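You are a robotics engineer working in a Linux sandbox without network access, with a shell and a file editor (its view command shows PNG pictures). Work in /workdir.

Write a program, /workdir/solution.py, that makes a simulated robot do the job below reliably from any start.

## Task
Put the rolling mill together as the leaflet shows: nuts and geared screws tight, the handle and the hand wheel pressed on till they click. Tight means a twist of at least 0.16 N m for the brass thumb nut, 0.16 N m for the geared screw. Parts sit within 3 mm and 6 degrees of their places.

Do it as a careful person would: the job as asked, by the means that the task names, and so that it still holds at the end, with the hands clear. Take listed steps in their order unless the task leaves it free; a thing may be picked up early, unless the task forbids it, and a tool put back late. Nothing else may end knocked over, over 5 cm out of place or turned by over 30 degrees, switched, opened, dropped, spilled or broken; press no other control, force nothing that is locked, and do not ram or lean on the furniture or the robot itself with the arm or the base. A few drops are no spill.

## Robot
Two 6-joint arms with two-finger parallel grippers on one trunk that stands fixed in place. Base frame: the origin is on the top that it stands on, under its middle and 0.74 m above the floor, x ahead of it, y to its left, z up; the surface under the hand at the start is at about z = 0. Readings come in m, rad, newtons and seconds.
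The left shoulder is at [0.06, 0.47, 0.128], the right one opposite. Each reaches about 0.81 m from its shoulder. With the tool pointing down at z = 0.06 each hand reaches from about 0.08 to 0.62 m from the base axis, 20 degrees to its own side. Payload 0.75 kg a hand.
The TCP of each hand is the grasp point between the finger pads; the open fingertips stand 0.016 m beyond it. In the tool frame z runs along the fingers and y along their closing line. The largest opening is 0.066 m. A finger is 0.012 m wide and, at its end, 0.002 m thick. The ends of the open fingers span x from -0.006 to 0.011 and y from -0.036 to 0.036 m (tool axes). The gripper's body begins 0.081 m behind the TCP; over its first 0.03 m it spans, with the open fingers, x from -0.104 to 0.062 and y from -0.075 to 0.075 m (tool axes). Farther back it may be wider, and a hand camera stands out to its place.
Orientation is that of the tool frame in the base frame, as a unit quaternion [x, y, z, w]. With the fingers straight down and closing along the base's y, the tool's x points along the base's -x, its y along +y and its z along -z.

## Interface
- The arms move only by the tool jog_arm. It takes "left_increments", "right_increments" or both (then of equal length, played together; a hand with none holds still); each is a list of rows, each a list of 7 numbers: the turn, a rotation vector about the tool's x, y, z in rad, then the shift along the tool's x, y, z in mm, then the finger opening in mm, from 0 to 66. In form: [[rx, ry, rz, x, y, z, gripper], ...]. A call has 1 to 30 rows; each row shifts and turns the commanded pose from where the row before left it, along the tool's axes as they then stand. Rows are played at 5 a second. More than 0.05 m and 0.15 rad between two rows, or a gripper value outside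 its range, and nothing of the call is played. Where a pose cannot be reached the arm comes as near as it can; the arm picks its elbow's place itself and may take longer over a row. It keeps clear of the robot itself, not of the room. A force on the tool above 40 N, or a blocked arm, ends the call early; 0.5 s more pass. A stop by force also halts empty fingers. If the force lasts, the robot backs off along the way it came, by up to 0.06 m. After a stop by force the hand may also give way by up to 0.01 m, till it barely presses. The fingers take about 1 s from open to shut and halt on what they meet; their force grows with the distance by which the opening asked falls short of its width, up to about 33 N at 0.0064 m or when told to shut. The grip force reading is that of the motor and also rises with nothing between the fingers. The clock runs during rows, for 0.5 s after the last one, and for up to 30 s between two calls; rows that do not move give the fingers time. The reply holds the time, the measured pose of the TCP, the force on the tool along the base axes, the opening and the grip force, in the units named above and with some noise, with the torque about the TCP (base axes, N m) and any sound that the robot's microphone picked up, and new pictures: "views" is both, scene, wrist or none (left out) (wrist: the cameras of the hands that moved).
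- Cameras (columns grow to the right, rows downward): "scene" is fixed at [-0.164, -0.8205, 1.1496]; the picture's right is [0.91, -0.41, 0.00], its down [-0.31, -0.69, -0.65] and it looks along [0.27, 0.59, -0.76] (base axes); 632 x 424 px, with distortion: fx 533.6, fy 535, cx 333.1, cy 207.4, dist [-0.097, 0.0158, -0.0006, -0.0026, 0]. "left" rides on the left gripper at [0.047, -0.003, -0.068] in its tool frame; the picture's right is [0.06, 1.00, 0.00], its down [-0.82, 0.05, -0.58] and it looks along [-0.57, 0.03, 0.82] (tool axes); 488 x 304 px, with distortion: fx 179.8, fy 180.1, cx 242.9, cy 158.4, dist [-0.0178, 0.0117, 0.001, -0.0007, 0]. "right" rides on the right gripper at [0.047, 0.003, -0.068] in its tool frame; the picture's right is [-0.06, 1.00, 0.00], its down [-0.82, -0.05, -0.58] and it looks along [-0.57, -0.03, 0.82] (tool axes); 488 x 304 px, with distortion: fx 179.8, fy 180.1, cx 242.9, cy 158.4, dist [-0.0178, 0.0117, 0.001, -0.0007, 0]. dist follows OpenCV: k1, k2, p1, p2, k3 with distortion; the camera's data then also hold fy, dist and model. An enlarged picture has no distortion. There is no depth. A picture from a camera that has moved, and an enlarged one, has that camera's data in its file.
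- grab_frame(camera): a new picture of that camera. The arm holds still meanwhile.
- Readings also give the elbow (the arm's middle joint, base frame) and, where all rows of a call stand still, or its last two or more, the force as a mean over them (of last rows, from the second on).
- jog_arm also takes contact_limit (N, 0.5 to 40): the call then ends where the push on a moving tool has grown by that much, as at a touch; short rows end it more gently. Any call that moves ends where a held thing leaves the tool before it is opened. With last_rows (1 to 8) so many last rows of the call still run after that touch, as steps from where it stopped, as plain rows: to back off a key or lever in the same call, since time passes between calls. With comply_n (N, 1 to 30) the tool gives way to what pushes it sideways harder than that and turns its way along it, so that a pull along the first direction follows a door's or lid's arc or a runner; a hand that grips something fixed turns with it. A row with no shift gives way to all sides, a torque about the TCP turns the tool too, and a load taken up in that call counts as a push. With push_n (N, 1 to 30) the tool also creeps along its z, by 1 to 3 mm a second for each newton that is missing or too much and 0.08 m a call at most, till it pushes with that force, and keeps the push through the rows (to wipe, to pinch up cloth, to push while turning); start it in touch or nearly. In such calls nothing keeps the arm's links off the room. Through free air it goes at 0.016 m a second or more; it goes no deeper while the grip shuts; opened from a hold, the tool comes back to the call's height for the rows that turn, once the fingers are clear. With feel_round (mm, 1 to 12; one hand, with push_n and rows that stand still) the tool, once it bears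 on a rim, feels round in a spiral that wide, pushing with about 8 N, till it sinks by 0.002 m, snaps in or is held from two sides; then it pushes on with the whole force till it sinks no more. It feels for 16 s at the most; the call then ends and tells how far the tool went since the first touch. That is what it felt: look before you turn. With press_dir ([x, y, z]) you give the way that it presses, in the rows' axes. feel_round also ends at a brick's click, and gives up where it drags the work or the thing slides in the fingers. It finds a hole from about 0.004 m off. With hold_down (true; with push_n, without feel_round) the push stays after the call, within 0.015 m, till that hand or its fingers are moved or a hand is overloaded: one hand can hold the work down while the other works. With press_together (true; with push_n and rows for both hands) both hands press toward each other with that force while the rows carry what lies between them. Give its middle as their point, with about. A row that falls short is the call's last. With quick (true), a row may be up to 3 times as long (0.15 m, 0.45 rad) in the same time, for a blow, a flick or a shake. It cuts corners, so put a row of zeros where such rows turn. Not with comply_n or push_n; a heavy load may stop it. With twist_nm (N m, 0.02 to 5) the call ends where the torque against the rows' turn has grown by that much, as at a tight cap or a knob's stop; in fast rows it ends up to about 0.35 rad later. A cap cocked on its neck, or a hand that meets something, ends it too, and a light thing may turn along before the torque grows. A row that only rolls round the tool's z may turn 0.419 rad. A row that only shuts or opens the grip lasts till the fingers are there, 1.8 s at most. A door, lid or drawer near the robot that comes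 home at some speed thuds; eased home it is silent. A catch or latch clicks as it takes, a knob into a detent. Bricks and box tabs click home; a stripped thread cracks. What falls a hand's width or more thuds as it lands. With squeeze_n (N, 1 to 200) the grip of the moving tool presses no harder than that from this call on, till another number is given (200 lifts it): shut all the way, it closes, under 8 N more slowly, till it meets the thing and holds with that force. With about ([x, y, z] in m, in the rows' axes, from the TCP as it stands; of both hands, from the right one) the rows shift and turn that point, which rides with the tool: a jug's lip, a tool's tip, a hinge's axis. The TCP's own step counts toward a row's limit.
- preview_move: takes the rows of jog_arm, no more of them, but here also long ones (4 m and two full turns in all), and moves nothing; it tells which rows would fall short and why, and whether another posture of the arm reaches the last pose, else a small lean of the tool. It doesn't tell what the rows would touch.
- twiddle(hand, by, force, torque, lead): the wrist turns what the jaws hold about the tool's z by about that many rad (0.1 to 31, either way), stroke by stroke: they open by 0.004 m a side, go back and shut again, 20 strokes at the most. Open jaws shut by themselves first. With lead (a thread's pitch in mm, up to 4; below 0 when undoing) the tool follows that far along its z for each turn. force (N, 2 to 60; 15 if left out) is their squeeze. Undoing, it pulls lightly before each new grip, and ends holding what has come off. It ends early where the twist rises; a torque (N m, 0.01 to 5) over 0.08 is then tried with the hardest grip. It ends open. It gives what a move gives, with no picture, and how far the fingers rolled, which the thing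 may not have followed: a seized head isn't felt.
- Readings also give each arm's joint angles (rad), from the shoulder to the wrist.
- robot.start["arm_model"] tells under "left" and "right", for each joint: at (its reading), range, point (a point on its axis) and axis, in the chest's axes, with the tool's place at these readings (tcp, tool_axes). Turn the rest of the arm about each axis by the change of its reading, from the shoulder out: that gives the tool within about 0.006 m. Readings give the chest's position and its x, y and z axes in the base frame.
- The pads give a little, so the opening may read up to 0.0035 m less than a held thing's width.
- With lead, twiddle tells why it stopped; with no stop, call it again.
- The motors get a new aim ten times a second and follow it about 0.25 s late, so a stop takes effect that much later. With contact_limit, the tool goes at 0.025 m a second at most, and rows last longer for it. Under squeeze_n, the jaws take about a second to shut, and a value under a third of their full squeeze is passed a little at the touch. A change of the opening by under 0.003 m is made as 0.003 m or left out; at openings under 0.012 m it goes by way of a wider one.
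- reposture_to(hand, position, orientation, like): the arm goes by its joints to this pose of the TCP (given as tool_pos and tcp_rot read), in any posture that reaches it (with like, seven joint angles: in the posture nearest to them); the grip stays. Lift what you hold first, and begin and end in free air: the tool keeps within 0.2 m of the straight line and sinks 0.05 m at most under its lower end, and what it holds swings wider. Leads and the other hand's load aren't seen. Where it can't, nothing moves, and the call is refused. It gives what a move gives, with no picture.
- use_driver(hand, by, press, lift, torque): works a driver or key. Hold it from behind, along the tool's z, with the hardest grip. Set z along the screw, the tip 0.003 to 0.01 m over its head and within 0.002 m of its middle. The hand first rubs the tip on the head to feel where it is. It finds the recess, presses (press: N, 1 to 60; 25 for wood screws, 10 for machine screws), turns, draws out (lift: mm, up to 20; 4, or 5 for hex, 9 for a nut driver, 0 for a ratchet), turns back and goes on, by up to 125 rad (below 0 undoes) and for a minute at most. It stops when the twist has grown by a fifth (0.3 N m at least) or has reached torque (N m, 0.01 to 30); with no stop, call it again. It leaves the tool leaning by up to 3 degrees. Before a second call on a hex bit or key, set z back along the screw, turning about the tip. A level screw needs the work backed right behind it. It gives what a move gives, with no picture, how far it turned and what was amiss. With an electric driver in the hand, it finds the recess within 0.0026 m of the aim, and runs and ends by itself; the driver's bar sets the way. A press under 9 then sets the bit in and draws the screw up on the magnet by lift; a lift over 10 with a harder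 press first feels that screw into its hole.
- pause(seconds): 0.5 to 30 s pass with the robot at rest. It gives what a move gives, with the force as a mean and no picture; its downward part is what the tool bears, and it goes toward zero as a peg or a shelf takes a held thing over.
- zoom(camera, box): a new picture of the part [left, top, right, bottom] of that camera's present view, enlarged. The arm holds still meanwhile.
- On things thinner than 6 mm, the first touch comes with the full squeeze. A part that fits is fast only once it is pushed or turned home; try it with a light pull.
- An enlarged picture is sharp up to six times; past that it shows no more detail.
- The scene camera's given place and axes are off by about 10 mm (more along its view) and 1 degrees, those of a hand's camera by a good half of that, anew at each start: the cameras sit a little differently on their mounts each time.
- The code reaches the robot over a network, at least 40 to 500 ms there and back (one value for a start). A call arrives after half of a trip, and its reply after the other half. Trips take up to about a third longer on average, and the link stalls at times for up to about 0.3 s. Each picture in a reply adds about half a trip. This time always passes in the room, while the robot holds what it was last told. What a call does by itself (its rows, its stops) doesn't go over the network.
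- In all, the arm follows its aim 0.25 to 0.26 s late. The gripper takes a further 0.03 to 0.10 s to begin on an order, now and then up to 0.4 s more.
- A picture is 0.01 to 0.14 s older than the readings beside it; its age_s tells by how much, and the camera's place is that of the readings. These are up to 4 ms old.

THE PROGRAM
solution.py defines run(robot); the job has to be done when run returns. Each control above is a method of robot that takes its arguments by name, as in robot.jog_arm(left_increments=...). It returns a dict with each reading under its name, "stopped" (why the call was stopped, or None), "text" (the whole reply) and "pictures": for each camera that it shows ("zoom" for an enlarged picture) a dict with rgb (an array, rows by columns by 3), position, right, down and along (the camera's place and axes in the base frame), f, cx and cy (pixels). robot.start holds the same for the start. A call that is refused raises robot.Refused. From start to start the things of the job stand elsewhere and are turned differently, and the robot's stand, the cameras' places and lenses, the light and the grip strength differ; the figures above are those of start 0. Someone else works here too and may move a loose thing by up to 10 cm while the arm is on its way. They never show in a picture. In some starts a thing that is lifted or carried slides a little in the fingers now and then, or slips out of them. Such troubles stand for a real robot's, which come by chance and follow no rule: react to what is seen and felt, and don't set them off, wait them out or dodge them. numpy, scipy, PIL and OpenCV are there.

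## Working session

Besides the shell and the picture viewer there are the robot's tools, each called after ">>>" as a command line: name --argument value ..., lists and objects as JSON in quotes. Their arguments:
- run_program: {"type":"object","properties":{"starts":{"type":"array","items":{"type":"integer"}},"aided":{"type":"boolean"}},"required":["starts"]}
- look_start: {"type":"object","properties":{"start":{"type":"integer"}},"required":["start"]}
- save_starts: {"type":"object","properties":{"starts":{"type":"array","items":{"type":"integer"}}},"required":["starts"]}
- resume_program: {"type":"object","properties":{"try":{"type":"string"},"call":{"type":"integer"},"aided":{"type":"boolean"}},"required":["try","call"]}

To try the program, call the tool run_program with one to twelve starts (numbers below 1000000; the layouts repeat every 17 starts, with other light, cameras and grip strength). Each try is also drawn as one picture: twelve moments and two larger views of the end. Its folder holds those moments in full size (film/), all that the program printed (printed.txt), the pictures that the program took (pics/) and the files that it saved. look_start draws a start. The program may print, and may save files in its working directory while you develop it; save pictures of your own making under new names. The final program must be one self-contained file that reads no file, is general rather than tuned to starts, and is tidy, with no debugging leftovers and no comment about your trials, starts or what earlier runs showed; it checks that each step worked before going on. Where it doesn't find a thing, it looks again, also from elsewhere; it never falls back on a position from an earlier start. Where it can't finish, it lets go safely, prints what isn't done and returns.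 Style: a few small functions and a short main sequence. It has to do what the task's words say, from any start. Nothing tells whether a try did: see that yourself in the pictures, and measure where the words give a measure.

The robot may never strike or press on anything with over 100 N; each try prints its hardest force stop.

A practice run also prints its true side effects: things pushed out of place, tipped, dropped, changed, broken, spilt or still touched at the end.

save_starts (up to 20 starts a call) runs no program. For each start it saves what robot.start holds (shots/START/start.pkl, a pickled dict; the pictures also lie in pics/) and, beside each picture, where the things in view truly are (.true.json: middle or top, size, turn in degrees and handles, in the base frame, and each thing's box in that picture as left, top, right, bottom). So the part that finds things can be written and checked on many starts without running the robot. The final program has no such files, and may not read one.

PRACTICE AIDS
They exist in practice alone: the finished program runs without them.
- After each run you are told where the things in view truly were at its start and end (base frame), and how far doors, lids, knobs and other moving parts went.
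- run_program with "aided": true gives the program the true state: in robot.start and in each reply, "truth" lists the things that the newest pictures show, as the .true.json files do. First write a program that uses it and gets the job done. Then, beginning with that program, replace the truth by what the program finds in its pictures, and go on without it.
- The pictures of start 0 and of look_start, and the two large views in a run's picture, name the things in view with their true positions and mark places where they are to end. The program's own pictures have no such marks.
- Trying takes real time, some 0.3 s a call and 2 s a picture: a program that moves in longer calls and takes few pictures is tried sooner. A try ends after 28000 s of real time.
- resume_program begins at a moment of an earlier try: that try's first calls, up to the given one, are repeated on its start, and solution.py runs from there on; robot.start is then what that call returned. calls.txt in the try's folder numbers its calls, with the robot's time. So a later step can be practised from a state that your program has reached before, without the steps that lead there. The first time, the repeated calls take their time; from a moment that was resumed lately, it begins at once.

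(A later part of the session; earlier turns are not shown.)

```bash
cd /workdir/dev; cat head.py geom.py kinem.py shape.py
```

```text
import itertools

import cv2
import numpy as np
from scipy.spatial import ConvexHull
from scipy.spatial.transform import Rotation

# ---------------------------------------------------------------- poses (4 x 4 matrices, millimetres)

X, Y, Z = np.eye(3)


def pose(at=(0, 0, 0), turn=None):
    T = np.eye(4)
    T[:3, 3] = at
    if turn is not None:
        T[:3, :3] = turn
    return T


def spin(axis, degrees):
    return pose(turn=Rotation.from_rotvec(np.radians(degrees) * np.asarray(axis, float)).as_matrix())


def shift(x=0.0, y=0.0, z=0.0):
    return pose((x, y, z))


def inv(T):
    return pose(-T[:3, :3].T @ T[:3, 3], T[:3, :3].T)


def apply(T, points):
    return np.asarray(points, float) @ T[:3, :3].T + T[:3, 3]


def nudge(step):
    """The pose of a step: a shift, then a rotation vector."""
    return pose(step[:3], cv2.Rodrigues(np.asarray(step[3:], float))[0])


def step_of(T):
    return np.r_[T[:3, 3], Rotation.from_matrix(T[:3, :3]).as_rotvec()]


def unit(v):
    v = np.asarray(v, float)
    return v / (np.linalg.norm(v, axis=-1, keepdims=True) + 1e-12)


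def angle(a, b):
    return np.degrees(np.arccos(np.clip(unit(a) @ unit(b), -1, 1)))


# ---------------------------------------------------------------- the arms' kinematics

UPPER_ARM, FOREARM, HAND = np.array([59.55, 0, 300]), 300.0, 199.8
LOW = np.array([-3.0, -1.7, 0.2, -3.0, -1.8, -2.95])
HIGH = np.array([3.0, 1.2, 2.9, 3.0, 2.15, 2.95])


def turns(axis, angles):
    """Rotation matrices about the y axis (1) or the z axis (2)."""
    R = np.zeros(np.shape(angles) + (3, 3))
    a, b = (axis + 1) % 3, (axis + 2) % 3
    R[..., axis, axis], R[..., a, a], R[..., b, b] = 1, np.cos(angles), np.cos(angles)
    R[..., b, a], R[..., a, b] = np.sin(angles), -np.sin(angles)
    return R


def shoulder(side):
    return np.array([60.0, 470.0 * side, 128.0])


def forward(q, side):
    """Tool poses and elbow places for joint angles; side is 1 for the left arm and -1 for the right."""
    q = np.moveaxis(np.asarray(q, float), -1, 0)
    upper = turns(2, -side * q[0]) @ turns(1, q[1])
    fore = upper @ turns(1, q[2])
    T = np.zeros(q.shape[1:] + (4, 4))
    T[..., :3, :3] = fore @ turns(2, -side * q[3]) @ turns(1, q[4]) @ turns(2, -side * q[5])
    elbow = shoulder(side) + upper @ UPPER_ARM
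    T[..., :3, 3], T[..., 3, 3] = elbow + FOREARM * fore[..., 2] + HAND * T[..., :3, 2], 1
    return T, elbow


def backward(T, side):
    """Joint angles for tool poses (elbow up, wrist bent down), and how far the wrist is from the shoulder."""
    w = T[..., :3, 3] - HAND * T[..., :3, 2] - shoulder(side)
    upper, kink, far = np.linalg.norm(UPPER_ARM), np.arctan2(UPPER_ARM[0], UPPER_ARM[2]), np.linalg.norm(w, axis=-1)
    bend = np.arccos(np.clip((far ** 2 - upper ** 2 - FOREARM ** 2) / (2 * upper * FOREARM), -1, 1))
    heading = np.arctan2(w[..., 1], w[..., 0])
    lean = np.arctan2(np.hypot(w[..., 0], w[..., 1]), w[..., 2]) - np.arctan2(FOREARM * np.sin(bend), upper + FOREARM * np.cos(bend))
    R = np.swapaxes(turns(2, heading) @ turns(1, lean + bend), -1, -2) @ T[..., :3, :3]
    return np.stack([-side * heading, lean - kink, bend + kink, -side * np.arctan2(R[..., 1, 2], R[..., 0, 2]),
                     np.arccos(np.clip(R[..., 2, 2], -1, 1)), -side * np.arctan2(R[..., 2, 1], -R[..., 2, 0])], -1), far


def jacobian(q, side):
    """The tool's step, in its own axes, for each radian of each joint."""
    T = forward(q + 1e-5 * np.vstack([np.zeros(6), np.eye(6)]), side)[0]
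    D = inv(T[0]) @ T[1:]
    return np.c_[D[:, :3, 3], D[:, 2, 1], D[:, 0, 2], D[:, 1, 0]].T / 1e-5


# ---------------------------------------------------------------- shapes and their edges

class Shape:
    """A thing as convex solids, which hide what lies behind them, and the edges that a picture shows."""

    def __init__(self, pitch=1.5):
        self.pitch, self.solids, self.barrels = pitch, [], []
        self.points, self.tangents = np.zeros((0, 3)), np.zeros((0, 3))

    def count(self, length):
        return max(1, int(round(length / self.pitch)))

    def edge(self, points, tangents):
        self.points = np.vstack([self.points, points])
        self.tangents = np.vstack([self.tangents, np.broadcast_to(unit(tangents), points.shape)])

    def path(self, *corners):
        for a, b in zip(np.array(corners[:-1], float), np.array(corners[1:], float)):
            n = self.count(np.linalg.norm(b - a))
            self.edge(a + np.outer((np.arange(n) + 0.5) / n, b - a), b - a)

    def ring(self, centre, radius, axis=2, arc=(0, 360)):
        u, v = np.eye(3)[(axis + 1) % 3], np.eye(3)[(axis + 2) % 3]
        n = self.count(radius * np.radians(arc[1] - arc[0]))
        t = np.radians(arc[0] + (np.arange(n)[:, None] + 0.5) / n * (arc[1] - arc[0]))
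        self.edge(centre + radius * (np.cos(t) * u + np.sin(t) * v), np.cos(t) * v - np.sin(t) * u)

    def box(self, x, y, z, edges=True):
        low, high = np.sort([x, y, z], axis=1).T
        self.solids.append(np.c_[np.vstack([np.eye(3), -np.eye(3)]), np.r_[-high, low]])
        for axis in range(3 if edges else 0):
            for a, b in itertools.product((low, high), repeat=2):
                ends = np.array([low, high], float)
                ends[:, axis - 1], ends[:, axis - 2] = a[axis - 1], b[axis - 2]
                self.path(*ends)

    def rod(self, radius, span, axis=2, at=(0, 0, 0), edges=True):
        w, u, v = np.roll(np.eye(3), -axis, axis=0)
        a, b = (np.array(at) + w * s for s in sorted(span))
        t = np.arange(12)[:, None] * np.pi / 6
        sides = np.cos(t) * u + np.sin(t) * v
        self.solids.append(np.vstack([np.c_[sides, -sides @ a - 0.96 * radius], [*w, -w @ b], [*-w, w @ a]]))
        if edges:
            self.ring(a, radius, axis)
            self.ring(b, radius, axis)
            n = self.count(abs(span[1] - span[0]))
            self.barrels.append((a + np.outer((np.arange(n) + 0.5) / n, b - a), w, radius))

    def hull(self, corners):
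        self.solids.append(np.unique(ConvexHull(corners).equations.round(5), axis=0))

    def add(self, other, T):
        """Take in another shape that stands at the pose T."""
        self.solids += [planes @ inv(T) for planes in other.solids]
        self.barrels += [(apply(T, line), T[:3, :3] @ w, r) for line, w, r in other.barrels]
        self.edge(apply(T, other.points), other.tangents @ T[:3, :3].T)
        return self

    def depth(self, points):
        """How far the points lie inside the shape (below zero: outside)."""
        planes, starts = np.vstack(self.solids), np.cumsum([0] + [len(s) for s in self.solids[:-1]])
        return -np.maximum.reduceat(points @ planes[:, :3].T + planes[:, 3], starts, axis=1).min(1)

    def hides(self, points, eye):
        """Which of the points the shape hides from the eye."""
        planes = np.vstack(self.solids).astype(np.float32)
        starts = np.cumsum([0] + [len(s) for s in self.solids[:-1]])
        near = points.astype(np.float32) @ planes[:, :3].T + planes[:, 3] + np.float32(0.08)
        fall = near - (planes[:, :3] @ eye + planes[:, 3]).astype(np.float32)
        cross = near / np.where(np.abs(fall) < 1e-6, np.float32(1e-6), fall)
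        enter = np.maximum.reduceat(np.where(fall > -1e-6, cross, np.float32(0)), starts, axis=1)
        leave = np.minimum.reduceat(np.where(fall > -1e-6, np.float32(1), cross), starts, axis=1)
        return (np.maximum(enter, 0) < np.minimum(leave, 1)).any(1)

    def drop_seams(self):
        """Forget the edges along which two solids meet flush."""
        u = unit(np.cross(self.tangents, np.where(np.abs(self.tangents[:, 2:]) > 0.9, X, Z)))
        v = np.cross(self.tangents, u)
        inside = sum(self.depth(self.points + 0.2 * (a * u + b * v)) > 0 for a in (-1, 1) for b in (-1, 1))
        self.points, self.tangents = self.points[inside % 2 == 1], self.tangents[inside % 2 == 1]

    def outline(self, eye):
        """All edge points and their directions, with the outlines of round bodies as seen from the eye."""
        points, tangents = [self.points], [self.tangents]
        for line, w, radius in self.barrels:
            out = eye - line[0] - w * ((eye - line[0]) @ w)
            c = radius / max(np.linalg.norm(out), 1e-6)
            for side in ((-1, 1) if c < 0.9 else ()):
                points.append(line + radius * (c * unit(out) + side * np.sqrt(1 - c * c) * np.cross(w, unit(out))))
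                tangents.append(np.tile(w, (len(line), 1)))
        return np.vstack(points), np.vstack(tangents)
```

```bash
cd /workdir/dev; cat view.py parts.py
```

```text
# ---------------------------------------------------------------- pictures, and shapes fitted to them

class View:
    """A picture without distortion. Poses called `seen` lead from a thing's axes to the camera's."""

    def __init__(self, picture):
        rgb, self.f = picture['rgb'], float(picture['f'])
        self.centre = np.array([picture['cx'], picture['cy']], float)
        if 'dist' in picture:
            lens = np.array([[self.f, 0, picture['cx']], [0, picture['fy'], picture['cy']], [0, 0, 1]])
            ideal = np.array([[self.f, 0, picture['cx']], [0, self.f, picture['cy']], [0, 0, 1]])
            maps = cv2.initUndistortRectifyMap(lens, np.array(picture['dist'], float), None, ideal, rgb.shape[1::-1], cv2.CV_32FC1)
            rgb = cv2.remap(rgb, *maps, cv2.INTER_CUBIC, borderMode=cv2.BORDER_REPLICATE)
        self.rgb, self.size = rgb, np.array(rgb.shape[1::-1])
        self.tone = cv2.GaussianBlur(np.sqrt(rgb.astype(np.float32) + 6) * 16, (0, 0), 0.7)
        self.maps = {}

    def project(self, points):
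        return self.centre + self.f * points[..., :2] / np.maximum(points[..., 2:], 1.0)

    def shows(self, points, margin=3):
        pixels = self.project(points)
        return (points[..., 2] > 10) & (pixels > margin).all(-1) & (pixels < self.size - 1 - margin).all(-1)

    def edges(self, shape, seen, others=(), most=600):
        """The shape's edge points that are in sight; others are (shape, seen) of things that may hide it."""
        eye = inv(seen)[:3, 3]
        points, tangents = shape.outline(eye)
        keep = np.flatnonzero(self.shows(apply(seen, points)))
        keep = keep[np.linspace(0, len(keep) - 1, min(len(keep), 2 * most)).astype(int)]
        keep = keep[np.abs((unit(points[keep] - eye) * tangents[keep]).sum(1)) < 0.985]
        for other, where in [(shape, seen), *others]:
            if len(keep) and other.solids:
                keep = keep[~other.hides(apply(inv(where) @ seen, points[keep]), inv(where)[:3, 3])]
        return points[keep], tangents[keep]

    def trace(self, points, tangents, seen):
        """Pixels of edge points, and the normals of the edges in the picture."""
        pixels = self.project(apply(seen, points))
        along = unit(self.project(apply(seen, points + 0.1 * tangents)) - pixels)
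        return pixels, along[:, ::-1] * [-1, 1]

    def edge_maps(self, scale):
        """For each of eight directions, how clearly an edge runs that way near each pixel of a smaller copy."""
        if scale not in self.maps:
            small = cv2.resize(self.tone, None, fx=1 / scale, fy=1 / scale, interpolation=cv2.INTER_AREA)
            gx, gy = cv2.Sobel(small, -1, 1, 0) / 8, cv2.Sobel(small, -1, 0, 1) / 8
            xx, yy, xy = (gx * gx).sum(2), (gy * gy).sum(2), (gx * gy).sum(2)
            power, way = xx + yy, np.arctan2(2 * xy, xx - yy) / 2
            clear = power / (power + 0.5 * cv2.blur(power, (7, 7)) + 4 * np.median(power) + 2)
            maps = [(clear * np.cos(way - k * np.pi / 8) ** 12).astype(np.float32) for k in range(8)]
            self.maps[scale] = np.array([cv2.GaussianBlur(cv2.dilate(m, np.ones((2, 2))), (0, 0), 0.8) for m in maps])
        return self.maps[scale]

    def slide(self, points, tangents, seen, reach, scale):
        """Slide the edges over the picture by up to `reach` pixels: the best score and the pose that gives it."""
        maps, r = self.edge_maps(scale), int(np.ceil(reach / scale))
        if (scale, r) not in self.maps:
            self.maps[scale, r] = np.pad(maps, ((0, 0), (r, r), (r, r)), constant_values=0.15)
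        pixels, normals = self.trace(points, tangents, seen)
        ways = np.round(np.arctan2(normals[:, 1], normals[:, 0]) * 8 / np.pi).astype(int) % 8
        cells = np.clip(np.round((pixels + 0.5) / scale).astype(int), 0, np.array(maps.shape[:0:-1]) - 1)
        windows = np.lib.stride_tricks.sliding_window_view(self.maps[scale, r], (2 * r + 1, 2 * r + 1), (1, 2))
        score = windows[ways, cells[:, 1], cells[:, 0]].mean(0)
        row, column = np.unravel_index(score.argmax(), score.shape)
        middle = apply(seen, points.mean(0))
        moved = middle + np.array([column - r, row - r, 0]) * scale * middle[2] / self.f
        return score.max(), nudge(np.r_[0, 0, 0, np.cross(unit(middle), unit(moved))]) @ seen

    def crossings(self, pixels, normals, reach):
        """Along each normal: the places of the colour steps within reach, and their strengths."""
        s = np.arange(-reach - 2, reach + 3, dtype=np.float32)
        along = normals[:, ::-1] * [1, -1]
        profile = 0
        for t in (-1.5, 0, 1.5):
            grid = ((pixels + t * along)[:, None] + s[:, None] * normals[:, None]).astype(np.float32)
            profile = profile + cv2.remap(self.tone, grid[..., 0], grid[..., 1], cv2.INTER_LINEAR, borderMode=cv2.BORDER_REPLICATE) / 3
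        rise = np.linalg.norm(profile[:, 2:] - profile[:, :-2], axis=2) / 2
        a, b, c = rise[:, :-2], rise[:, 1:-1], rise[:, 2:]
        floor = 1.0 + 2.0 * np.median(rise)
        strength = np.where((b > a) & (b >= c), b * b / (b * b + floor ** 2 + 0.1 * b.max(1, keepdims=True) ** 2), 0)
        return s[2:-2] + np.clip(0.5 * (a - c) / np.minimum(a - 2 * b + c, -1e-6), -0.5, 0.5), strength

    def fit(self, shape, seen, spread, others=(), reaches=(8, 4, 2.5), prior=None):
        """Pull the shape's edges onto the picture's. `spread` is the covariance of the prior, as a step in the
        shape's axes. Gives the pose, the information that the picture adds and the share of edges that were met."""
        prior, stiff = seen if prior is None else prior, np.linalg.inv(spread)
        for reach in reaches:
            points, tangents = self.edges(shape, seen, others)
            if len(points) < 12:
                return seen, np.zeros((6, 6)), 0.0
            pixels, normals = self.trace(points, tangents, seen)
            places, strength = self.crossings(pixels, normals, int(np.ceil(reach)) + 1)
            for width in np.geomspace(reach * 0.6, max(reach * 0.25, 0.7), 4):
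                inside = apply(seen, points)
                gaps = places - ((self.project(inside) - pixels) * normals).sum(1, keepdims=True)
                votes = strength / (1 + (gaps / width) ** 2) ** 2
                pick = np.arange(len(points)), votes.argmax(1)
                slope = np.c_[normals, -(normals * inside[:, :2]).sum(1) / inside[:, 2]] * self.f / inside[:, 2:] @ seen[:3, :3]
                J = np.c_[slope, np.cross(points, slope)]
                weights = votes[pick] * min(1, 40 / len(points)) / max(0.7, 0.15 * self.f / inside[:, 2].mean()) ** 2
                info = J.T * weights @ J
                seen = seen @ nudge(np.linalg.solve(info + stiff, J.T * weights @ gaps[pick] - stiff @ step_of(inv(prior) @ seen)))
        return seen, info, float(np.mean((strength * (np.abs(gaps) < max(1.2, 0.3 * self.f / inside[:, 2].mean()))).max(1) > 0.35))


# ---------------------------------------------------------------- the parts, each in the mill's axes with its foot at z = 0

def cog(shape, teeth, root, tip, span, axis=2):
    shape.rod(root, span, axis, edges=False)
    t = (np.arange(teeth)[:, None] + [-0.38, -0.13, 0.13, 0.38]).ravel() * 2 * np.pi / teeth
    r = np.tile([root, tip, tip, root], teeth)
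    for level in span:
        corners = np.roll(np.c_[r * np.cos(t), r * np.sin(t), np.full(len(t), level)], axis + 1, axis=1)
        shape.path(*corners, corners[0])


def frame_shape():
    s = Shape(2.0)
    s.box((-94.7, 94.7), (-54.7, 54.7), (5.3, 13))
    for a in (-1, 1):
        s.box((a * 39.6, a * 56.4), (-17.4, 17.4), (13, 32.3))
        s.box((a * 39.6, a * 56.4), (17.4, 34.6), (13, 116.5))
        s.box((a * 39.6, a * 56.4), (-17.4, -34.6), (13, 116.5))
        s.box((a * 8.9, a * 12.4), (-54.6, -29.8), (13, 26.6))
        s.box((-8.9, 8.9), (a * 8.9 - 42.2, a * 12.4 - 42.2), (13, 26.6))
    s.drop_seams()
    for a in (-1, 1):
        s.rod(2.95, (116.5, 145), at=(a * 48, a * 26, 0))
        s.rod(2.9, (116.5, 131), at=(a * 48, -a * 26, 0))
        s.rod(2.6, (13, 25.8), at=(-75, a * 31.2, 0))
    return s


def block_shape(height, groove_below, groove_above):
    s = Shape()
    s.box((-14.6, 14.6), (-16.4, 16.4), (7.6 * groove_below, height - 7.6 * groove_above), edges=False)
    for a in (-1, 1):
        s.box((-14.6, 14.6), (a * 7.6, a * 16.4), (0, height), edges=False)
        half = [(-14.6, 22), (-9.65, 22), (-9.65, 16.4), (9.65, 16.4), (9.65, 22), (14.6, 22)]
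        for z, groove, arc in ((0, groove_below, (0, 180)), (height, groove_above, (180, 360))):
            s.path(*[(x, a * y, z) for x, y in [(-14.6, 7.6 * groove), *half, (14.6, 7.6 * groove)]])
            if groove:
                s.path((-14.6, a * 7.6, z), (14.6, a * 7.6, z))
                s.ring(np.array([a * 14.6, 0, z]), 7.6, 0, arc)
        for x, y in half:
            s.path((x, a * y, 0), (x, a * y, height))
        for b in (-1, 1):
            s.box((b * 9.65, b * 14.6), (a * 7.6, a * 22), (0, height), edges=False)
    return s


def roller_shape(plain):
    s = Shape()
    for radius, span in [(16, (-32, 32)), (7, (-65.5, -32)), (16.5, (-76.5, -65.5))]:
        s.rod(radius, span, 0)
    for radius, span in [(7, (32, 71)), (5, (71, 89.5))] if plain else [(7, (32, 64))]:
        s.rod(radius, span, 0)
    return s


def guard_shape():
    s = Shape(2.0)
    s.box((-9.5, -7), (-22, 22), (0, 97))
    s.box((-7, 9.5), (-19.5, 19.5), (94.5, 97))
    for a in (-1, 1):
        s.box((-7, 9.5), (a * 19.5, a * 22), (0, 97))
        s.box((-9.5, 9.5), (a * 22, a * 40), (0, 2))
    s.drop_seams()
    for a in (-1, 1):
        s.ring(np.array([0, a * 31.2, 2]), 3.8)
    return s


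def table_shape():
    s = Shape()
    s.box((-8, 8), (-8, 8), (0, 55))
    s.box((-26.8, 26.8), (-22, 22), (55, 59))
    for a in (-1, 1):
        s.box((a * 24, a * 26.8), (-22, 22), (59, 66))
    s.drop_seams()
    return s


def bridge_shape():
    s = Shape(2.0)
    s.box((-62, 62), (-37, 37), (0, 10))
    s.rod(7, (10, 32))
    s.rod(4, (32, 41))
    for a in (-1, 1):
        for y, radius in ((-26, 3.6), (0, 5), (26, 3.6)):
            s.ring(np.array([a * 48, y, 10]), radius)
    return s


def round_shape(rods, holes=(), teeth=None, axis=2):
    s = Shape(1.0)
    for radius, span in rods:
        s.rod(radius, span, axis)
    for radius, level in holes:
        s.ring(np.eye(3)[axis] * level, radius, axis)
    if teeth:
        cog(s, *teeth, axis)
    return s


def handle_shape():
    s = round_shape([(8, (0, 22))], [(4, 0)])
    for a in (-1, 1):
        s.rod(5.5, (a * 8, a * 35), 0, at=(0, 0, 16))
    return s


def finger_shape(opening, edges=True):
    """Both fingers in the tool's axes, with the edges that the hand's camera sees against the background."""
    s = Shape(1.0)
    for a in (-1, 1):
        def corner(h, near, outer):
            y = opening / 2 + (1.64 + 0.451 * min(h, 50) if outer else 0.1 * h - 0.08)
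            return np.array([9.0 + 0.2 * h if near else -0.93 - 0.356 * h, a * y, 16 - h])
        s.hull([corner(h, near, outer) for h in (0, 50, 66) for near in (0, 1) for outer in (0, 1)])
        if edges:
            s.path(corner(34, 0, 0), corner(0, 0, 0), corner(0, 1, 0))
            s.path(corner(0, 1, 1), corner(30, 1, 1))
    return s
```

```bash
cd /workdir/dev; cat arm.py calib.py logger.py lib.py
```

```text
# ---------------------------------------------------------------- moving an arm

MOUNTS = {1: nudge(np.r_[47, -3, -68, np.radians([-28.05, -26.41, 83.61])]),
          -1: nudge(np.r_[47, 3, -68, np.radians([-26.82, -28.51, 90.24])])}
DOWN = pose(turn=np.diag([-1.0, 1.0, -1.0]))
STRETCH, OPEN = 597.0, 66.0


class Arm:
    """One arm. `q` are the joint readings; `errors` are its joint offsets and the step that its camera is off by."""

    def __init__(self, robot, name):
        self.robot, self.name, self.side = robot, name, 1 if name == 'left' else -1
        self.errors, self.opening, self.held = np.zeros(12), OPEN, None
        self.band, self.slack = np.array([2.5, 6, 6, 4, 6, 5]) / 1000, np.zeros(6)
        self.note(robot.start)

    def note(self, reply):
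        """Take in the readings of a reply; the tool's pose is read more finely than the joints are."""
        get = lambda key: np.array(reply[f'{self.name}_{key}'], float)
        q = get('joint angles')[[0, 1, 3, 4, 5, 6]]
        read = pose(1000 * get('tool_pos'), Rotation.from_quat(get('tcp_rot')).as_matrix())
        weight = np.array([12, 12, 12, 1500, 1500, 1500.0])
        J = weight[:, None] * jacobian(q, self.side)
        self.q = q + np.linalg.solve(J.T @ J + 1000 ** 2 * np.eye(6), J.T @ (weight * step_of(inv(forward(q, self.side)[0]) @ read)))
        self.force, self.width, self.reply = get('ft_force'), 1000 * float(get('grip_width')), reply
        return reply

    @property
    def tool(self):
        return forward(self.q + self.errors[:6], self.side)[0]

    @property
    def mount(self):
        return MOUNTS[self.side] @ nudge(self.errors[6:])

    @property
    def camera(self):
        return self.tool @ self.mount

    def joints(self, T):
        return backward(T, self.side)[0] - self.errors[:6]

    def reaches(self, T):
        """Whether the arm can take these poses, clear of its limits and without leaning far out backwards."""
        q, far = backward(T, self.side)
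        q = q - self.errors[:6]
        behind = -300 * np.sin(q[..., 1])
        return ((q > LOW) & (q < HIGH)).all(-1) & (far < STRETCH) & (q[..., 4] > 0.25) & (np.abs(q[..., 0]) < 2.0) & \
            (np.abs(q[..., 3]) < 2.0) & (behind * np.sin(q[..., 0]) * self.side < 115) & (behind < 200)

    def eased(self, T):
        """The pose, leaned about the tool point in the arm's own plane as little as it takes to reach it."""
        across = np.cross(Z, unit((T[:3, 3] - shoulder(self.side)) * [1, 1, 0]))
        leans = np.array(sorted(np.arange(-60, 61, 3), key=abs))
        poses = np.tile(T, (len(leans), 1, 1))
        poses[:, :3, :3] = Rotation.from_rotvec(np.outer(np.radians(leans), across)).as_matrix() @ T[:3, :3]
        return poses[self.reaches(poses).argmax()]

    def aim(self, q):
        """The command under which the soft joints rest at q, with their sag and their friction."""
        out = np.hypot(*(forward(q * [1, 1, 1, 0, 0, 0], self.side)[0] @ [0, 0, -HAND, 1])[:2] - shoulder(self.side)[:2])
        return forward(q + self.slack - np.array([0, 4.2e-5 * out, 0.005, 0, 0, 0]), self.side)[0]

    def rows(self, path):
        rows, last, aim = [], self.q, self.aim(self.q)
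        for q in path:
            self.slack = np.clip(self.slack + 10 * (q - last), -self.band, self.band)
            step = step_of(inv(aim) @ self.aim(q))
            parts = int(max(np.linalg.norm(step[:3]) / 48, np.linalg.norm(step[3:]) / 0.145)) + 1
            for k in range(parts):
                back = nudge(step * k / parts)[:3, :3].T
                rows.append([*step[3:] / parts, *back @ step[:3] / parts])
            last, aim = q, self.aim(q)
        return rows

    def jog(self, rows, **options):
        """Play rows of turns and shifts; gives the reason of a stop, or None."""
        rows = [[float(v) for v in row] + [float(self.opening)] for row in rows]
        for first in range(0, len(rows), 30):
            if self.note(self.robot.jog_arm(**{self.name + '_increments': rows[first:first + 30]}, **options))['stopped']:
                return self.reply['stopped']
        return None

    def follow(self, path, rest=0, **options):
        return self.jog(self.rows(path) + [np.zeros(6)] * rest, **options)

    def line(self, goal, pace=25.0, start=None):
        """Joint angles, row by row, along a straight line that begins and ends gently."""
        start = self.tool if start is None else start
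        turn = Rotation.from_matrix(start[:3, :3].T @ goal[:3, :3]).as_rotvec()
        n = int(max(np.linalg.norm(goal[:3, 3] - start[:3, 3]) / pace, np.linalg.norm(turn) / 0.1) * 1.4) + 2
        return self.joints(np.array([pose(start[:3, 3] + s * (goal[:3, 3] - start[:3, 3]), start[:3, :3] @ cv2.Rodrigues(s * turn)[0])
                                     for s in gently(n)]))

    def sweep(self, start, goal, pace=40.0):
        """Joint angles, row by row, with all joints turning evenly."""
        a, b = self.joints(start), self.joints(goal)
        n = int(max(np.abs((b - a)[:3]).max() * 450 / pace, np.abs(b - a).max() / 0.2, angle_between(start, goal) / 7.5) * 1.2) + 3
        return a + np.outer(gently(n), b - a)

    def grip(self, opening, rest=1, **options):
        self.opening = opening
        return self.jog([np.zeros(6)] * rest, **options)

    def zoom(self, box):
        """An enlarged picture of at least the box (left, top, right, bottom) in the camera's pixels."""
        half = np.clip(max(box[2] - box[0], (box[3] - box[1]) * 488 / 304) / 2, 41, 243) * np.array([1, 304 / 488])
        middle = np.clip([(box[0] + box[2]) / 2, (box[1] + box[3]) / 2], half, [488, 304] - half)
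        reply = self.robot.zoom(camera=self.name, box=[int(round(v)) for v in (*middle - half, *middle + half)])
        return View(reply['pictures']['zoom'])

    def zoom_on(self, points, margin=8):
        """An enlarged picture that holds these points, given in the camera's axes."""
        pixels = np.clip([243, 158] + 180 * points[:, :2] / np.maximum(points[:, 2:], 20), 0, [488, 304])
        return self.zoom([*pixels.min(0) - margin, *pixels.max(0) + margin])

    def fingers(self):
        """The fingers as a thing that may hide others from the camera."""
        return finger_shape(self.width, edges=False), inv(self.mount)


def gently(n):
    """n shares of a way, the last being 1, with small steps at both ends."""
    steps = np.minimum(np.minimum(np.arange(n) + 0.7, np.arange(n)[::-1] + 0.4), 2.5)
    return np.cumsum(steps) / steps.sum()


def angle_between(A, B):
    return np.degrees(np.linalg.norm(step_of(inv(A) @ B)[3:]))


# ---------------------------------------------------------------- calibration on the fingers and on the mill's frame

def spread(mm, degrees):
    """The covariance of a step; each argument is one number or three."""
    return np.diag(np.r_[np.broadcast_to(mm, 3), np.radians(np.broadcast_to(degrees, 3))] ** 2.0)


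def carry(covariance, T):
    """The covariance of a step that is given in other axes, which stand at T in the present ones."""
    A = np.zeros((6, 6))
    A[:3, :3] = A[3:, 3:] = T[:3, :3]
    A[:3, 3:] = np.cross(T[:3, 3], T[:3, :3], axis=0)
    return A @ covariance @ A.T


class Calibration:
    """A Kalman filter over both arms' errors and the frame's place (x, y, heading)."""

    def __init__(self, arms):
        self.arms, self.state = arms, np.zeros(27)
        arm = np.r_[np.radians([1.5, 0.8, 0.8, 3, 2, 3.5]), 5, 5, 9, np.radians([0.6, 0.6, 0.6])]
        self.covariance = np.diag(np.r_[arm, arm, 100, 100, 1] ** 2)

    def block(self, arm):
        return slice(0, 12) if arm.side == 1 else slice(12, 24)

    @property
    def frame(self):
        return shift(*self.state[24:26]) @ spin(Z, np.degrees(self.state[26]))

    def predict(self, arm, state, on_frame):
        """How the camera would see the frame, or else the hand."""
        errors = state[self.block(arm)]
        seen = inv(MOUNTS[arm.side] @ nudge(errors[6:]))
        if on_frame:
            seen = seen @ inv(forward(arm.q + errors[:6], arm.side)[0]) @ shift(*state[24:26]) @ spin(Z, np.degrees(state[26]))
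        return seen

    def slope(self, arm, state, on_frame):
        back = inv(self.predict(arm, state, on_frame))
        D = np.array([back @ self.predict(arm, state + 1e-5 * e, on_frame) for e in np.eye(27)])
        return np.c_[D[:, :3, 3], D[:, 2, 1], D[:, 0, 2], D[:, 1, 0]].T / 1e-5

    def expect(self, arm, on_frame):
        """The pose in which the camera should see it, and the covariance of that."""
        seen, H = self.predict(arm, self.state, on_frame), self.slope(arm, self.state, on_frame)
        return seen, H @ self.covariance @ H.T + self.noise(seen, on_frame)

    def noise(self, seen, on_frame):
        return carry(spread(0.5, 0.12) if on_frame else spread(0.1, 0.03), inv(seen))

    def learn(self, arm, seen, info, on_frame):
        noise = np.linalg.inv(2 * info + 1e-6 * np.eye(6)) + self.noise(seen, on_frame)
        state = self.state
        for _ in range(3):
            H = self.slope(arm, state, on_frame)
            gain = self.covariance @ H.T @ np.linalg.inv(H @ self.covariance @ H.T + noise)
            state = self.state + gain @ (step_of(inv(self.predict(arm, state, on_frame)) @ seen) + H @ (state - self.state))
        self.state, self.covariance = state, self.covariance - gain @ H @ self.covariance
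        for each in self.arms:
            each.errors = state[self.block(each)]


def match(view, shape, poses, reach, others=(), scale=None):
    """Slide the shape over the picture from each of the poses; (score, pose) for each, the best first."""
    found = []
    for seen in poses:
        points, tangents = view.edges(shape, seen, others, most=80)
        if len(points) >= 12:
            scale = scale or max(1, int(np.ptp(view.project(apply(seen, points)), axis=0).max() / 55))
            found.append(view.slide(points, tangents, seen, reach, scale))
    return sorted(found, key=lambda each: -each[0])


def calibrate_camera(calibration, arm):
    """Find where the camera sits from pictures of the fingers at two openings."""
    for opening in (OPEN, 30.0):
        arm.grip(opening, rest=2)
        view, fingers = arm.zoom([124, 76, 364, 226]), finger_shape(arm.width)
        fingers.solids = []
        seen, covariance = calibration.expect(arm, False)
        poses = [shift(z=z) @ seen for z in range(-24, 25, 3)] if opening == OPEN else [seen]
        fits = [view.fit(fingers, start, covariance, reaches=(12, 8, 4, 2.5), prior=seen)
                for _, start in match(view, fingers, poses, 90 if opening == OPEN else 6, scale=3)[:4]]
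        seen, info, share = max(fits, key=lambda fit: fit[2])
        if share > 0.5:
            calibration.learn(arm, seen, info, False)
    arm.opening = OPEN


def look_poses(arm, point, distance, headings=range(-180, 180, 15), slopes=(0, 15, 30, 45), row=75):
    """Reachable tool poses from which the point shows above the fingers, the view leaning by one of the slopes."""
    ray = arm.mount[:3, :3] @ unit([0, (row - 158) / 180, 1])
    hand = spin(Y, np.degrees(np.arctan2(-ray[0], ray[2]))) @ pose(-arm.mount[:3, 3] - distance * ray)
    poses = np.array([pose(point) @ spin(Z, heading) @ spin(Y, -slope) @ DOWN @ hand for slope in slopes for heading in headings])
    return poses[arm.reaches(poses)]


import pickle, time
LOG = []
OUT = open('out.txt', 'w', buffering=1)
np.set_printoptions(precision=2, suppress=True, linewidth=200)
def say(*a): print(*a, file=OUT)
_zoom = Arm.zoom
def _logzoom(self, box):
    v = _zoom(self, box)
    LOG.append(dict(pic=dict(rgb=v.rgb, f=v.f, cx=v.centre[0], cy=v.centre[1]), q=self.q.copy(), errors=self.errors.copy(), side=self.side, width=self.width, camera=self.camera, tool=self.tool, tag=TAG[0], truth=self.reply.get('truth')))
    return v
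Arm.zoom = _logzoom
TAG = ['']
MOVES = []
_follow = Arm.follow
def _logfollow(self, path, *a, **k):
    q0, s0 = self.q.copy(), self.slack.copy()
    r = _follow(self, path, *a, **k)
    MOVES.append(dict(side=self.side, q0=q0, s0=s0, path=np.array(path), q=self.q.copy(), s=self.slack.copy(), k=k, stop=r, f=self.force))
    if r and 'contact_limit' not in k: say('STOP', r)
    return r
Arm.follow = _logfollow
def dump(**extra):
    pickle.dump(LOG, open('log.pkl', 'wb')); pickle.dump(dict(moves=MOVES, **extra), open('extra.pkl', 'wb'))
import pickle, sys, json, time, os
sys.path.insert(0,'/workdir/dev')
exec(open('/workdir/dev/devlib.py').read())
for _f in ('kinem','parts','arm','calib','world','plan'):
    if os.path.exists(f'/workdir/dev/{_f}.py'): exec(compile(open(f'/workdir/dev/{_f}.py').read(),_f+'.py','exec'))
class FakeRobot:
    def __init__(s,n=0): s.start=pickle.load(open(f'/workdir/shots/{n}/start.pkl','rb'))
```

```bash
cd /workdir/dev; cat devlib.py showlog.py t1.py e6.py measure.py; cat ../shots/0/pics/*scene.true.json | head -c 3500
```

```text
import pickle, sys, json, time
sys.path.insert(0,'/workdir/dev')
for _f in ('head','geom','shape','view'):
    exec(open(f'/workdir/dev/{_f}.py').read())
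from showlog import sheet
np.set_printoptions(precision=2,suppress=True,linewidth=200)
def campose(p): 
    R=np.array([p['right'],p['down'],p['along']]).T
    return pose(np.array(p['position'])*1000,Rotation.from_matrix(R).as_matrix())
def draw(v,items,k=2,g=0.7,others=()):
    im=cv2.resize((255*(v.rgb/255)**g).astype(np.uint8),None,fx=k,fy=k,interpolation=cv2.INTER_CUBIC)
    for j,(sh,seen) in enumerate(items):
        P,T=v.edges(sh,seen,[o for i,o in enumerate(items) if i!=j]+list(others),most=1500)
        if len(P)==0: continue
        for u in v.project(apply(seen,P)):
            cv2.circle(im,tuple(int(round(((a+.5)*k-.5)*16)) for a in u),int(16*0.9),(0,255,0),-1,cv2.LINE_AA,4)
    return im
def search(v,sh,seen,deg=8,roll=6,others=(),scales=(1,)):
    P,T=v.edges(sh,seen,others,most=200)
    if len(P)<10: return 0,seen
    mid=apply(seen,P.mean(0)); ext=np.ptp(v.project(apply(seen,P)),axis=0).max()
    scale=max(1,int(ext/60)); best=(0,seen)
    for s in scales:
      for r in np.arange(-roll,roll+.1,2):
        S=pose(mid*(s-1))@spin(unit(mid),r)@seen
        c=v.slide(P,T,S,v.f*np.radians(deg),scale)
        if c[0]>best[0]: best=c
    return best
import pickle,sys,numpy as np,cv2
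def sheet(ims,out,cols=3,scale=1.25,labels=None):
    ims=[cv2.resize(i,None,fx=scale,fy=scale,interpolation=cv2.INTER_CUBIC) for i in ims]
    w=max(i.shape[1] for i in ims);h=max(i.shape[0] for i in ims)
    W=np.zeros((((len(ims)+cols-1)//cols)*h,cols*w,3),np.uint8)
    for k,i in enumerate(ims):
        i=np.ascontiguousarray(i)
        if labels: cv2.putText(i,str(labels[k]),(4,16),0,0.55,(255,0,255),1,cv2.LINE_AA)
        W[(k//cols)*h:(k//cols)*h+i.shape[0],(k%cols)*w:(k%cols)*w+i.shape[1]]=i
    cv2.imwrite(out,W[:,:,::-1])
if __name__=='__main__':
    L=pickle.load(open(sys.argv[1],'rb'))
    tags=sys.argv[2].split(',')
    sel=[(i,e) for i,e in enumerate(L) if e['tag'] in tags or str(i) in tags]
    g=float(sys.argv[5]) if len(sys.argv)>5 else 1
    sheet([(255*(e['pic']['rgb']/255)**g).astype(np.uint8) for i,e in sel],'/workdir/pics/m.png',int(sys.argv[3]),float(sys.argv[4]),[f"{i} {e['tag']}" for i,e in sel])
from lib import *
rb=FakeRobot(); A={1:Arm(rb,'left'),-1:Arm(rb,'right')}
cover=np.zeros((66,116)); gx,gy=np.meshgrid(np.arange(66)*10,np.arange(116)*10-560,indexing='ij'); G=np.c_[gx.ravel(),gy.ravel(),np.full(gx.size,20)]
for side,ys in ((1,(150,400)),(-1,(-120,-370))):
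  a=A[side]
  for y in ys:
    for x in (140,330,510):
        P=look_poses(a,(x,y,0),400,headings=(0,),slopes=(0,-10,10,-20,20,-30,30))
        if not len(P): print(side,x,y,'none'); continue
        T=P[0]; C=T@a.mount; print(side,x,y,T[:3,3],C[:3,3],a.joints(T),angle(C[:3,3]-[x,y,0],Z).round())
        p=apply(inv(C),G); u=[243,158]+180*p[:,:2]/p[:,2:]
        cover+=((abs(u[:,0]-244)<110)&(u[:,1]>12)&(u[:,1]<118)).reshape(cover.shape)
for r in cover[::-3,::-2]: print(''.join('%d'%v if v else '.' for v in r))
def rd(A):
    return pose(A.p*1000,A.R)
def play(A,Ts,**k):
    rows=[]
    for a,b in zip(Ts[:-1],Ts[1:]):
        st=step_of(inv(a)@b); rows.append([*st[3:],*st[:3],A.grip])
    return A.jog(rows,**k)
def run(robot):
    L, R = Arm(robot, 'left'), Arm(robot, 'right')
    rng=np.random.default_rng(1); out=open('out.txt','w')
    for A,B,sg,P in ((L,R,1,(300,100,170)),(L,R,1,(300,200,100)),(R,L,-1,(300,-100,150))):
        B.go([0.33,-0.38*sg,0.25],DOWN)
        A.go(np.array([P[0],P[1],200])/1000,DOWN); A.go(np.array(P)/1000,DOWN)
        G=pose(P,DOWN); qg=backward(G,sg)[0]
        way=backward(shift(z=-5)@G,sg)[0]-qg
        for mode,n,pre in (('side',3,1),('side',6,1),('side',10,1),('side',6,1.6),('dither',8,1)):
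            E=[]
            for it in range(6):
                cur=rd(A); q=backward(cur,sg)[0]
                back=-np.where(way>-1e-4,1,-1)*np.array([10,22,22,16,22,18])*1e-3*pre
                if mode=='side':
                    path=[q,(q+qg)/2+back/2,qg+back]+[qg+back*(1-(i+1)/n) for i in range(n)]
                else:
                    path=[q]+[qg+back*.7*(-1)**i*(1-i/n) for i in range(n+1)]
                play(A,list(forward(np.array(path),sg)[0]))
                e=step_of(inv(G)@rd(A)); E.append(e*[1,1,1,57,57,57])
            D=[]
            for it in range(2):
                cur=rd(A); play(A,[shift(z=-5*i/4)@cur for i in range(5)]); D.append(step_of(inv(G)@rd(A))*[1,1,1,57,57,57])
            print(A.side,P,mode,n,pre,'\n',np.round(np.array(E)[:,:3],1).tolist(),np.abs(np.array(E)[2:,3:]).max().round(2),'\n   down',np.round(np.array(D)[:,:3],1).tolist(),file=out)
        A.go(np.array([P[0],P[1],220])/1000,DOWN)
    R.grip=0; R.go([.5,-.33,.2],DOWN); R.go([.5,-.33,.04],DOWN)
    for k in (dict(contact_limit=3),dict(contact_limit=6),dict()):
        R.jog([[0,0,0,0,0,4 if k else 2,0]]*(10 if k else 0)+[[0]*7],**k); print(k,R.r['stopped'],R.p,R.f,R.r['time'],file=out)
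        R.jog([[0]*7]*3); print('  still',R.p,R.f,file=out)
    R.jog([[0]*7]*8,push_n=8); print(R.r['text'],file=out)
    R.jog([[0]*7]*3); print('  still',R.p,R.f,file=out)
    for i in range(5):
        R.jog([[0,0,0,0,0,-2,0]]*2); print('  up',R.p,R.f,file=out)
    R.go([.5,-.33,.2],DOWN)
from devlib import *
from scipy.optimize import least_squares
LOG=pickle.load(open('/workdir/runs/005_start0/log.pkl','rb'))
def build(fn,d,pitch,counts=None):
    s=Shape(pitch); rec=[]
    it=iter(counts) if counts else None
    def count(l):
        n=next(it) if it else max(1,int(round(l/pitch))); rec.append(n); return n
    s.count=count
    s.drop_seams_real=s.drop_seams
    if counts is not None:
        def ds():
            m=next(it); s.points,s.tangents=s.points[m],s.tangents[m]
    else:
        def ds():
            P=s.points.copy(); s.tangents=np.c_[s.tangents]; 
            u = unit(np.cross(s.tangents, np.where(np.abs(s.tangents[:, 2:]) > 0.9, X, Z))); v = np.cross(s.tangents, u)
            m = sum(s.depth(s.points + 0.2 * (a * u + b * v)) > 0 for a in (-1, 1) for b in (-1, 1))%2==1
            rec.append(m); s.points,s.tangents=s.points[m],s.tangents[m]
    s.drop_seams=ds
    fn(s,type('D',(),d)); return s,rec
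def measure(fn,d,fixed,views,seens,pitch=1.0,reaches=(10,6,4,3,2,2),name='m',others=None,k=1.3,cols=3,sig=3.0):
    d=dict(d); keys=[k_ for k_ in d if k_ not in fixed]; d0=dict(d)
    for reach in reaches:
        sh,rec=build(fn,d,pitch); obs=[]
        for v,S in zip(views,seens):
            eye=inv(S)[:3,3]; P,T=sh.outline(eye)
            m=v.shows(apply(S,P))&~sh.hides(P,eye)&(np.abs((unit(P-eye)*T).sum(1))<.985)
            px,n=v.trace(P[m],T[m],S); pl,st=v.crossings(px,n,int(reach)+1)
            votes=st/(1+(pl/(reach*.6))**2)**2; pk=np.arange(len(px)),votes.argmax(1)
            obs.append((m,px+n*pl[pk][:,None],n,np.sqrt(st[pk]),eye))
        cache={}
        def res(x):
            key=tuple(x[:len(keys)])
            if key not in cache:
                s2=build(fn,{**d,**dict(zip(keys,key))},pitch,rec)[0]
                cache[key]=[s2.outline(o[4])[0][o[0]] for o in obs]
            out=[]
            for i,(v,S,o) in enumerate(zip(views,seens,obs)):
                S2=S@nudge(x[len(keys)+6*i:len(keys)+6*i+6]*[1,1,1,.01,.01,.01])
                out.append(((v.project(apply(S2,cache[key][i]))-o[1])*o[2]).sum(1)*o[3])
            return np.concatenate(out+[(x[:len(keys)]-[d0[k_] for k_ in keys])/sig,x[len(keys):]*.03])
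        r=least_squares(res,np.r_[[d[k_] for k_ in keys],np.zeros(6*len(views))],loss='cauchy',f_scale=max(.5,reach*.2),max_nfev=8,diff_step=None)
        d.update(zip(keys,r.x)); seens=[S@nudge(r.x[len(keys)+6*i:len(keys)+6*i+6]*[1,1,1,.01,.01,.01]) for i,S in enumerate(seens)]
    print(name,{k_:round(float(v),2) for k_,v in d.items()},'med',np.median(np.abs(r.fun)).round(2))
    sh=build(fn,d,pitch*1.5)[0]
    sheet([draw(v,[(sh,S)],k) for v,S in zip(views,seens)],f'/workdir/pics/{name}.png',cols,1)
    return d,seens
def start(fn,d,idx,T,log=None,pitch=1.0,deg=9,scales=(.94,.97,1,1.03,1.06)):
    log=log or LOG
    sh=build(fn,d,pitch)[0]; views=[View(log[i]['pic']) for i in idx]; seens=[]
    for v,i in zip(views,idx):
        S=inv(campose(log[i]['pic']))@T
        sc,S=search(v,sh,S,deg,scales=scales)
        S=v.fit(sh,S,np.diag([5,5,5,.04,.04,.04])**2,reaches=(12,8,5))[0]; seens.append(S)
    return views,seens
{"time_s": 0.0, "things": [{"name": "mill frame", "centre": [0.279, 0.048, 0.073], "size": [0.19, 0.11, 0.146], "yaw": -95.0, "tilt": 0, "foot_top_z": [0.0, 0.146], "box": [323, 160, 378, 237]}, {"name": "short bronze bearing", "centre": [0.15, 0.169, 0.011], "size": [0.029, 0.044, 0.022], "yaw": 75.0, "tilt": 0, "foot_top_z": [0.0, 0.022], "box": [285, 183, 302, 198]}, {"name": "tall bronze bearing", "centre": [0.424, -0.039, 0.018], "size": [0.029, 0.044, 0.035], "yaw": -80.0, "tilt": 0, "foot_top_z": [0.0, 0.035], "box": [413, 199, 425, 216]}, {"name": "black pressure block", "centre": [0.142, 0.228, 0.009], "size": [0.029, 0.044, 0.018], "yaw": -108.0, "tilt": 0, "foot_top_z": [0.0, 0.018], "box": [276, 171, 292, 184]}, {"name": "short bronze bearing", "centre": [0.188, 0.521, 0.011], "size": [0.029, 0.044, 0.022], "yaw": 25.0, "tilt": 0, "foot_top_z":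 [0.0, 0.022], "box": [257, 106, 273, 121]}, {"name": "tall bronze bearing", "centre": [0.406, 0.106, 0.018], "size": [0.029, 0.044, 0.035], "yaw": 41.0, "tilt": 0, "foot_top_z": [0.0, 0.035], "box": [375, 167, 394, 186]}, {"name": "black pressure block", "centre": [0.522, 0.302, 0.009], "size": [0.029, 0.044, 0.018], "yaw": 99.0, "tilt": 0, "foot_top_z": [0.0, 0.018], "box": [379, 120, 396, 134]}, {"name": "plain roller", "centre": [0.383, 0.304, 0.032], "size": [0.032, 0.032, 0.167], "yaw": -180.0, "tilt": 90, "foot_top_z": [0.015, 0.049], "box": [332, 112, 361, 151]}, {"name": "grooved roller", "centre": [0.445, 0.317, 0.032], "size": [0.032, 0.032, 0.141], "yaw": -180.0, "tilt": 90, "foot_top_z": [0.015, 0.049], "box": [353, 109, 376, 141]}, {"name": "gear guard", "centre": [0.276, 0.413, 0.058], "size": [0.019, 0.08, 0.097], "yaw": -90.0, "tilt": 0, "foot_top_z": [0.009, 0.106], "box": [290, 99, 315, 131]}, {"name": "feed table", "centre": [0.374, -0.431, 0.033], "size": [0.054, 0.044, 0.066], "yaw": -95.0, "tilt": 0, "foot_top_z": [0.0, 0.066], "box": [469, 313, 499, 343]}, {"name": "red bridge", "centre": [0.432, -0.157, 0.03], "size": [0.124, 0.074, 0.042], "yaw": -90.0, "tilt": 0, "foot_top_z": [0.009, 0.051], "box": [422, 219, 464, 266]}, {"name": "mill washer", "centre": [0.281, -0.197, 0.018], "size": [0.018, 0.017, 0.002], "yaw": -90.0, "tilt": 0, "foot_top_z": [0.017, 0.019]}, {"name": "mill washer", "centre": [0.239, -0.197, 0.018], "size": [0.018, 0.017, 0.002], "yaw": -90.0, "tilt": 0, "foot_top_z": [0.017, 0.019]}, {"name": "brass gear", "centre": [0.142, -0.237, 0.015], "size": [0.047, 0.047, 0.03], "yaw": 160.0, "tilt": 0, "foot_top_z": [0.0, 0.03], "box": [342, 297, 362, 318]}, {"name": "brass thumb nut", "centre": [0.276, -0.239, 0.016], "size": [0.023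, 0.022, 0.014], "yaw": -83.0, "tilt": 0, "foot_top_z": [0.009, 0.023], "box": [398, 282, 408, 291]}]}
```

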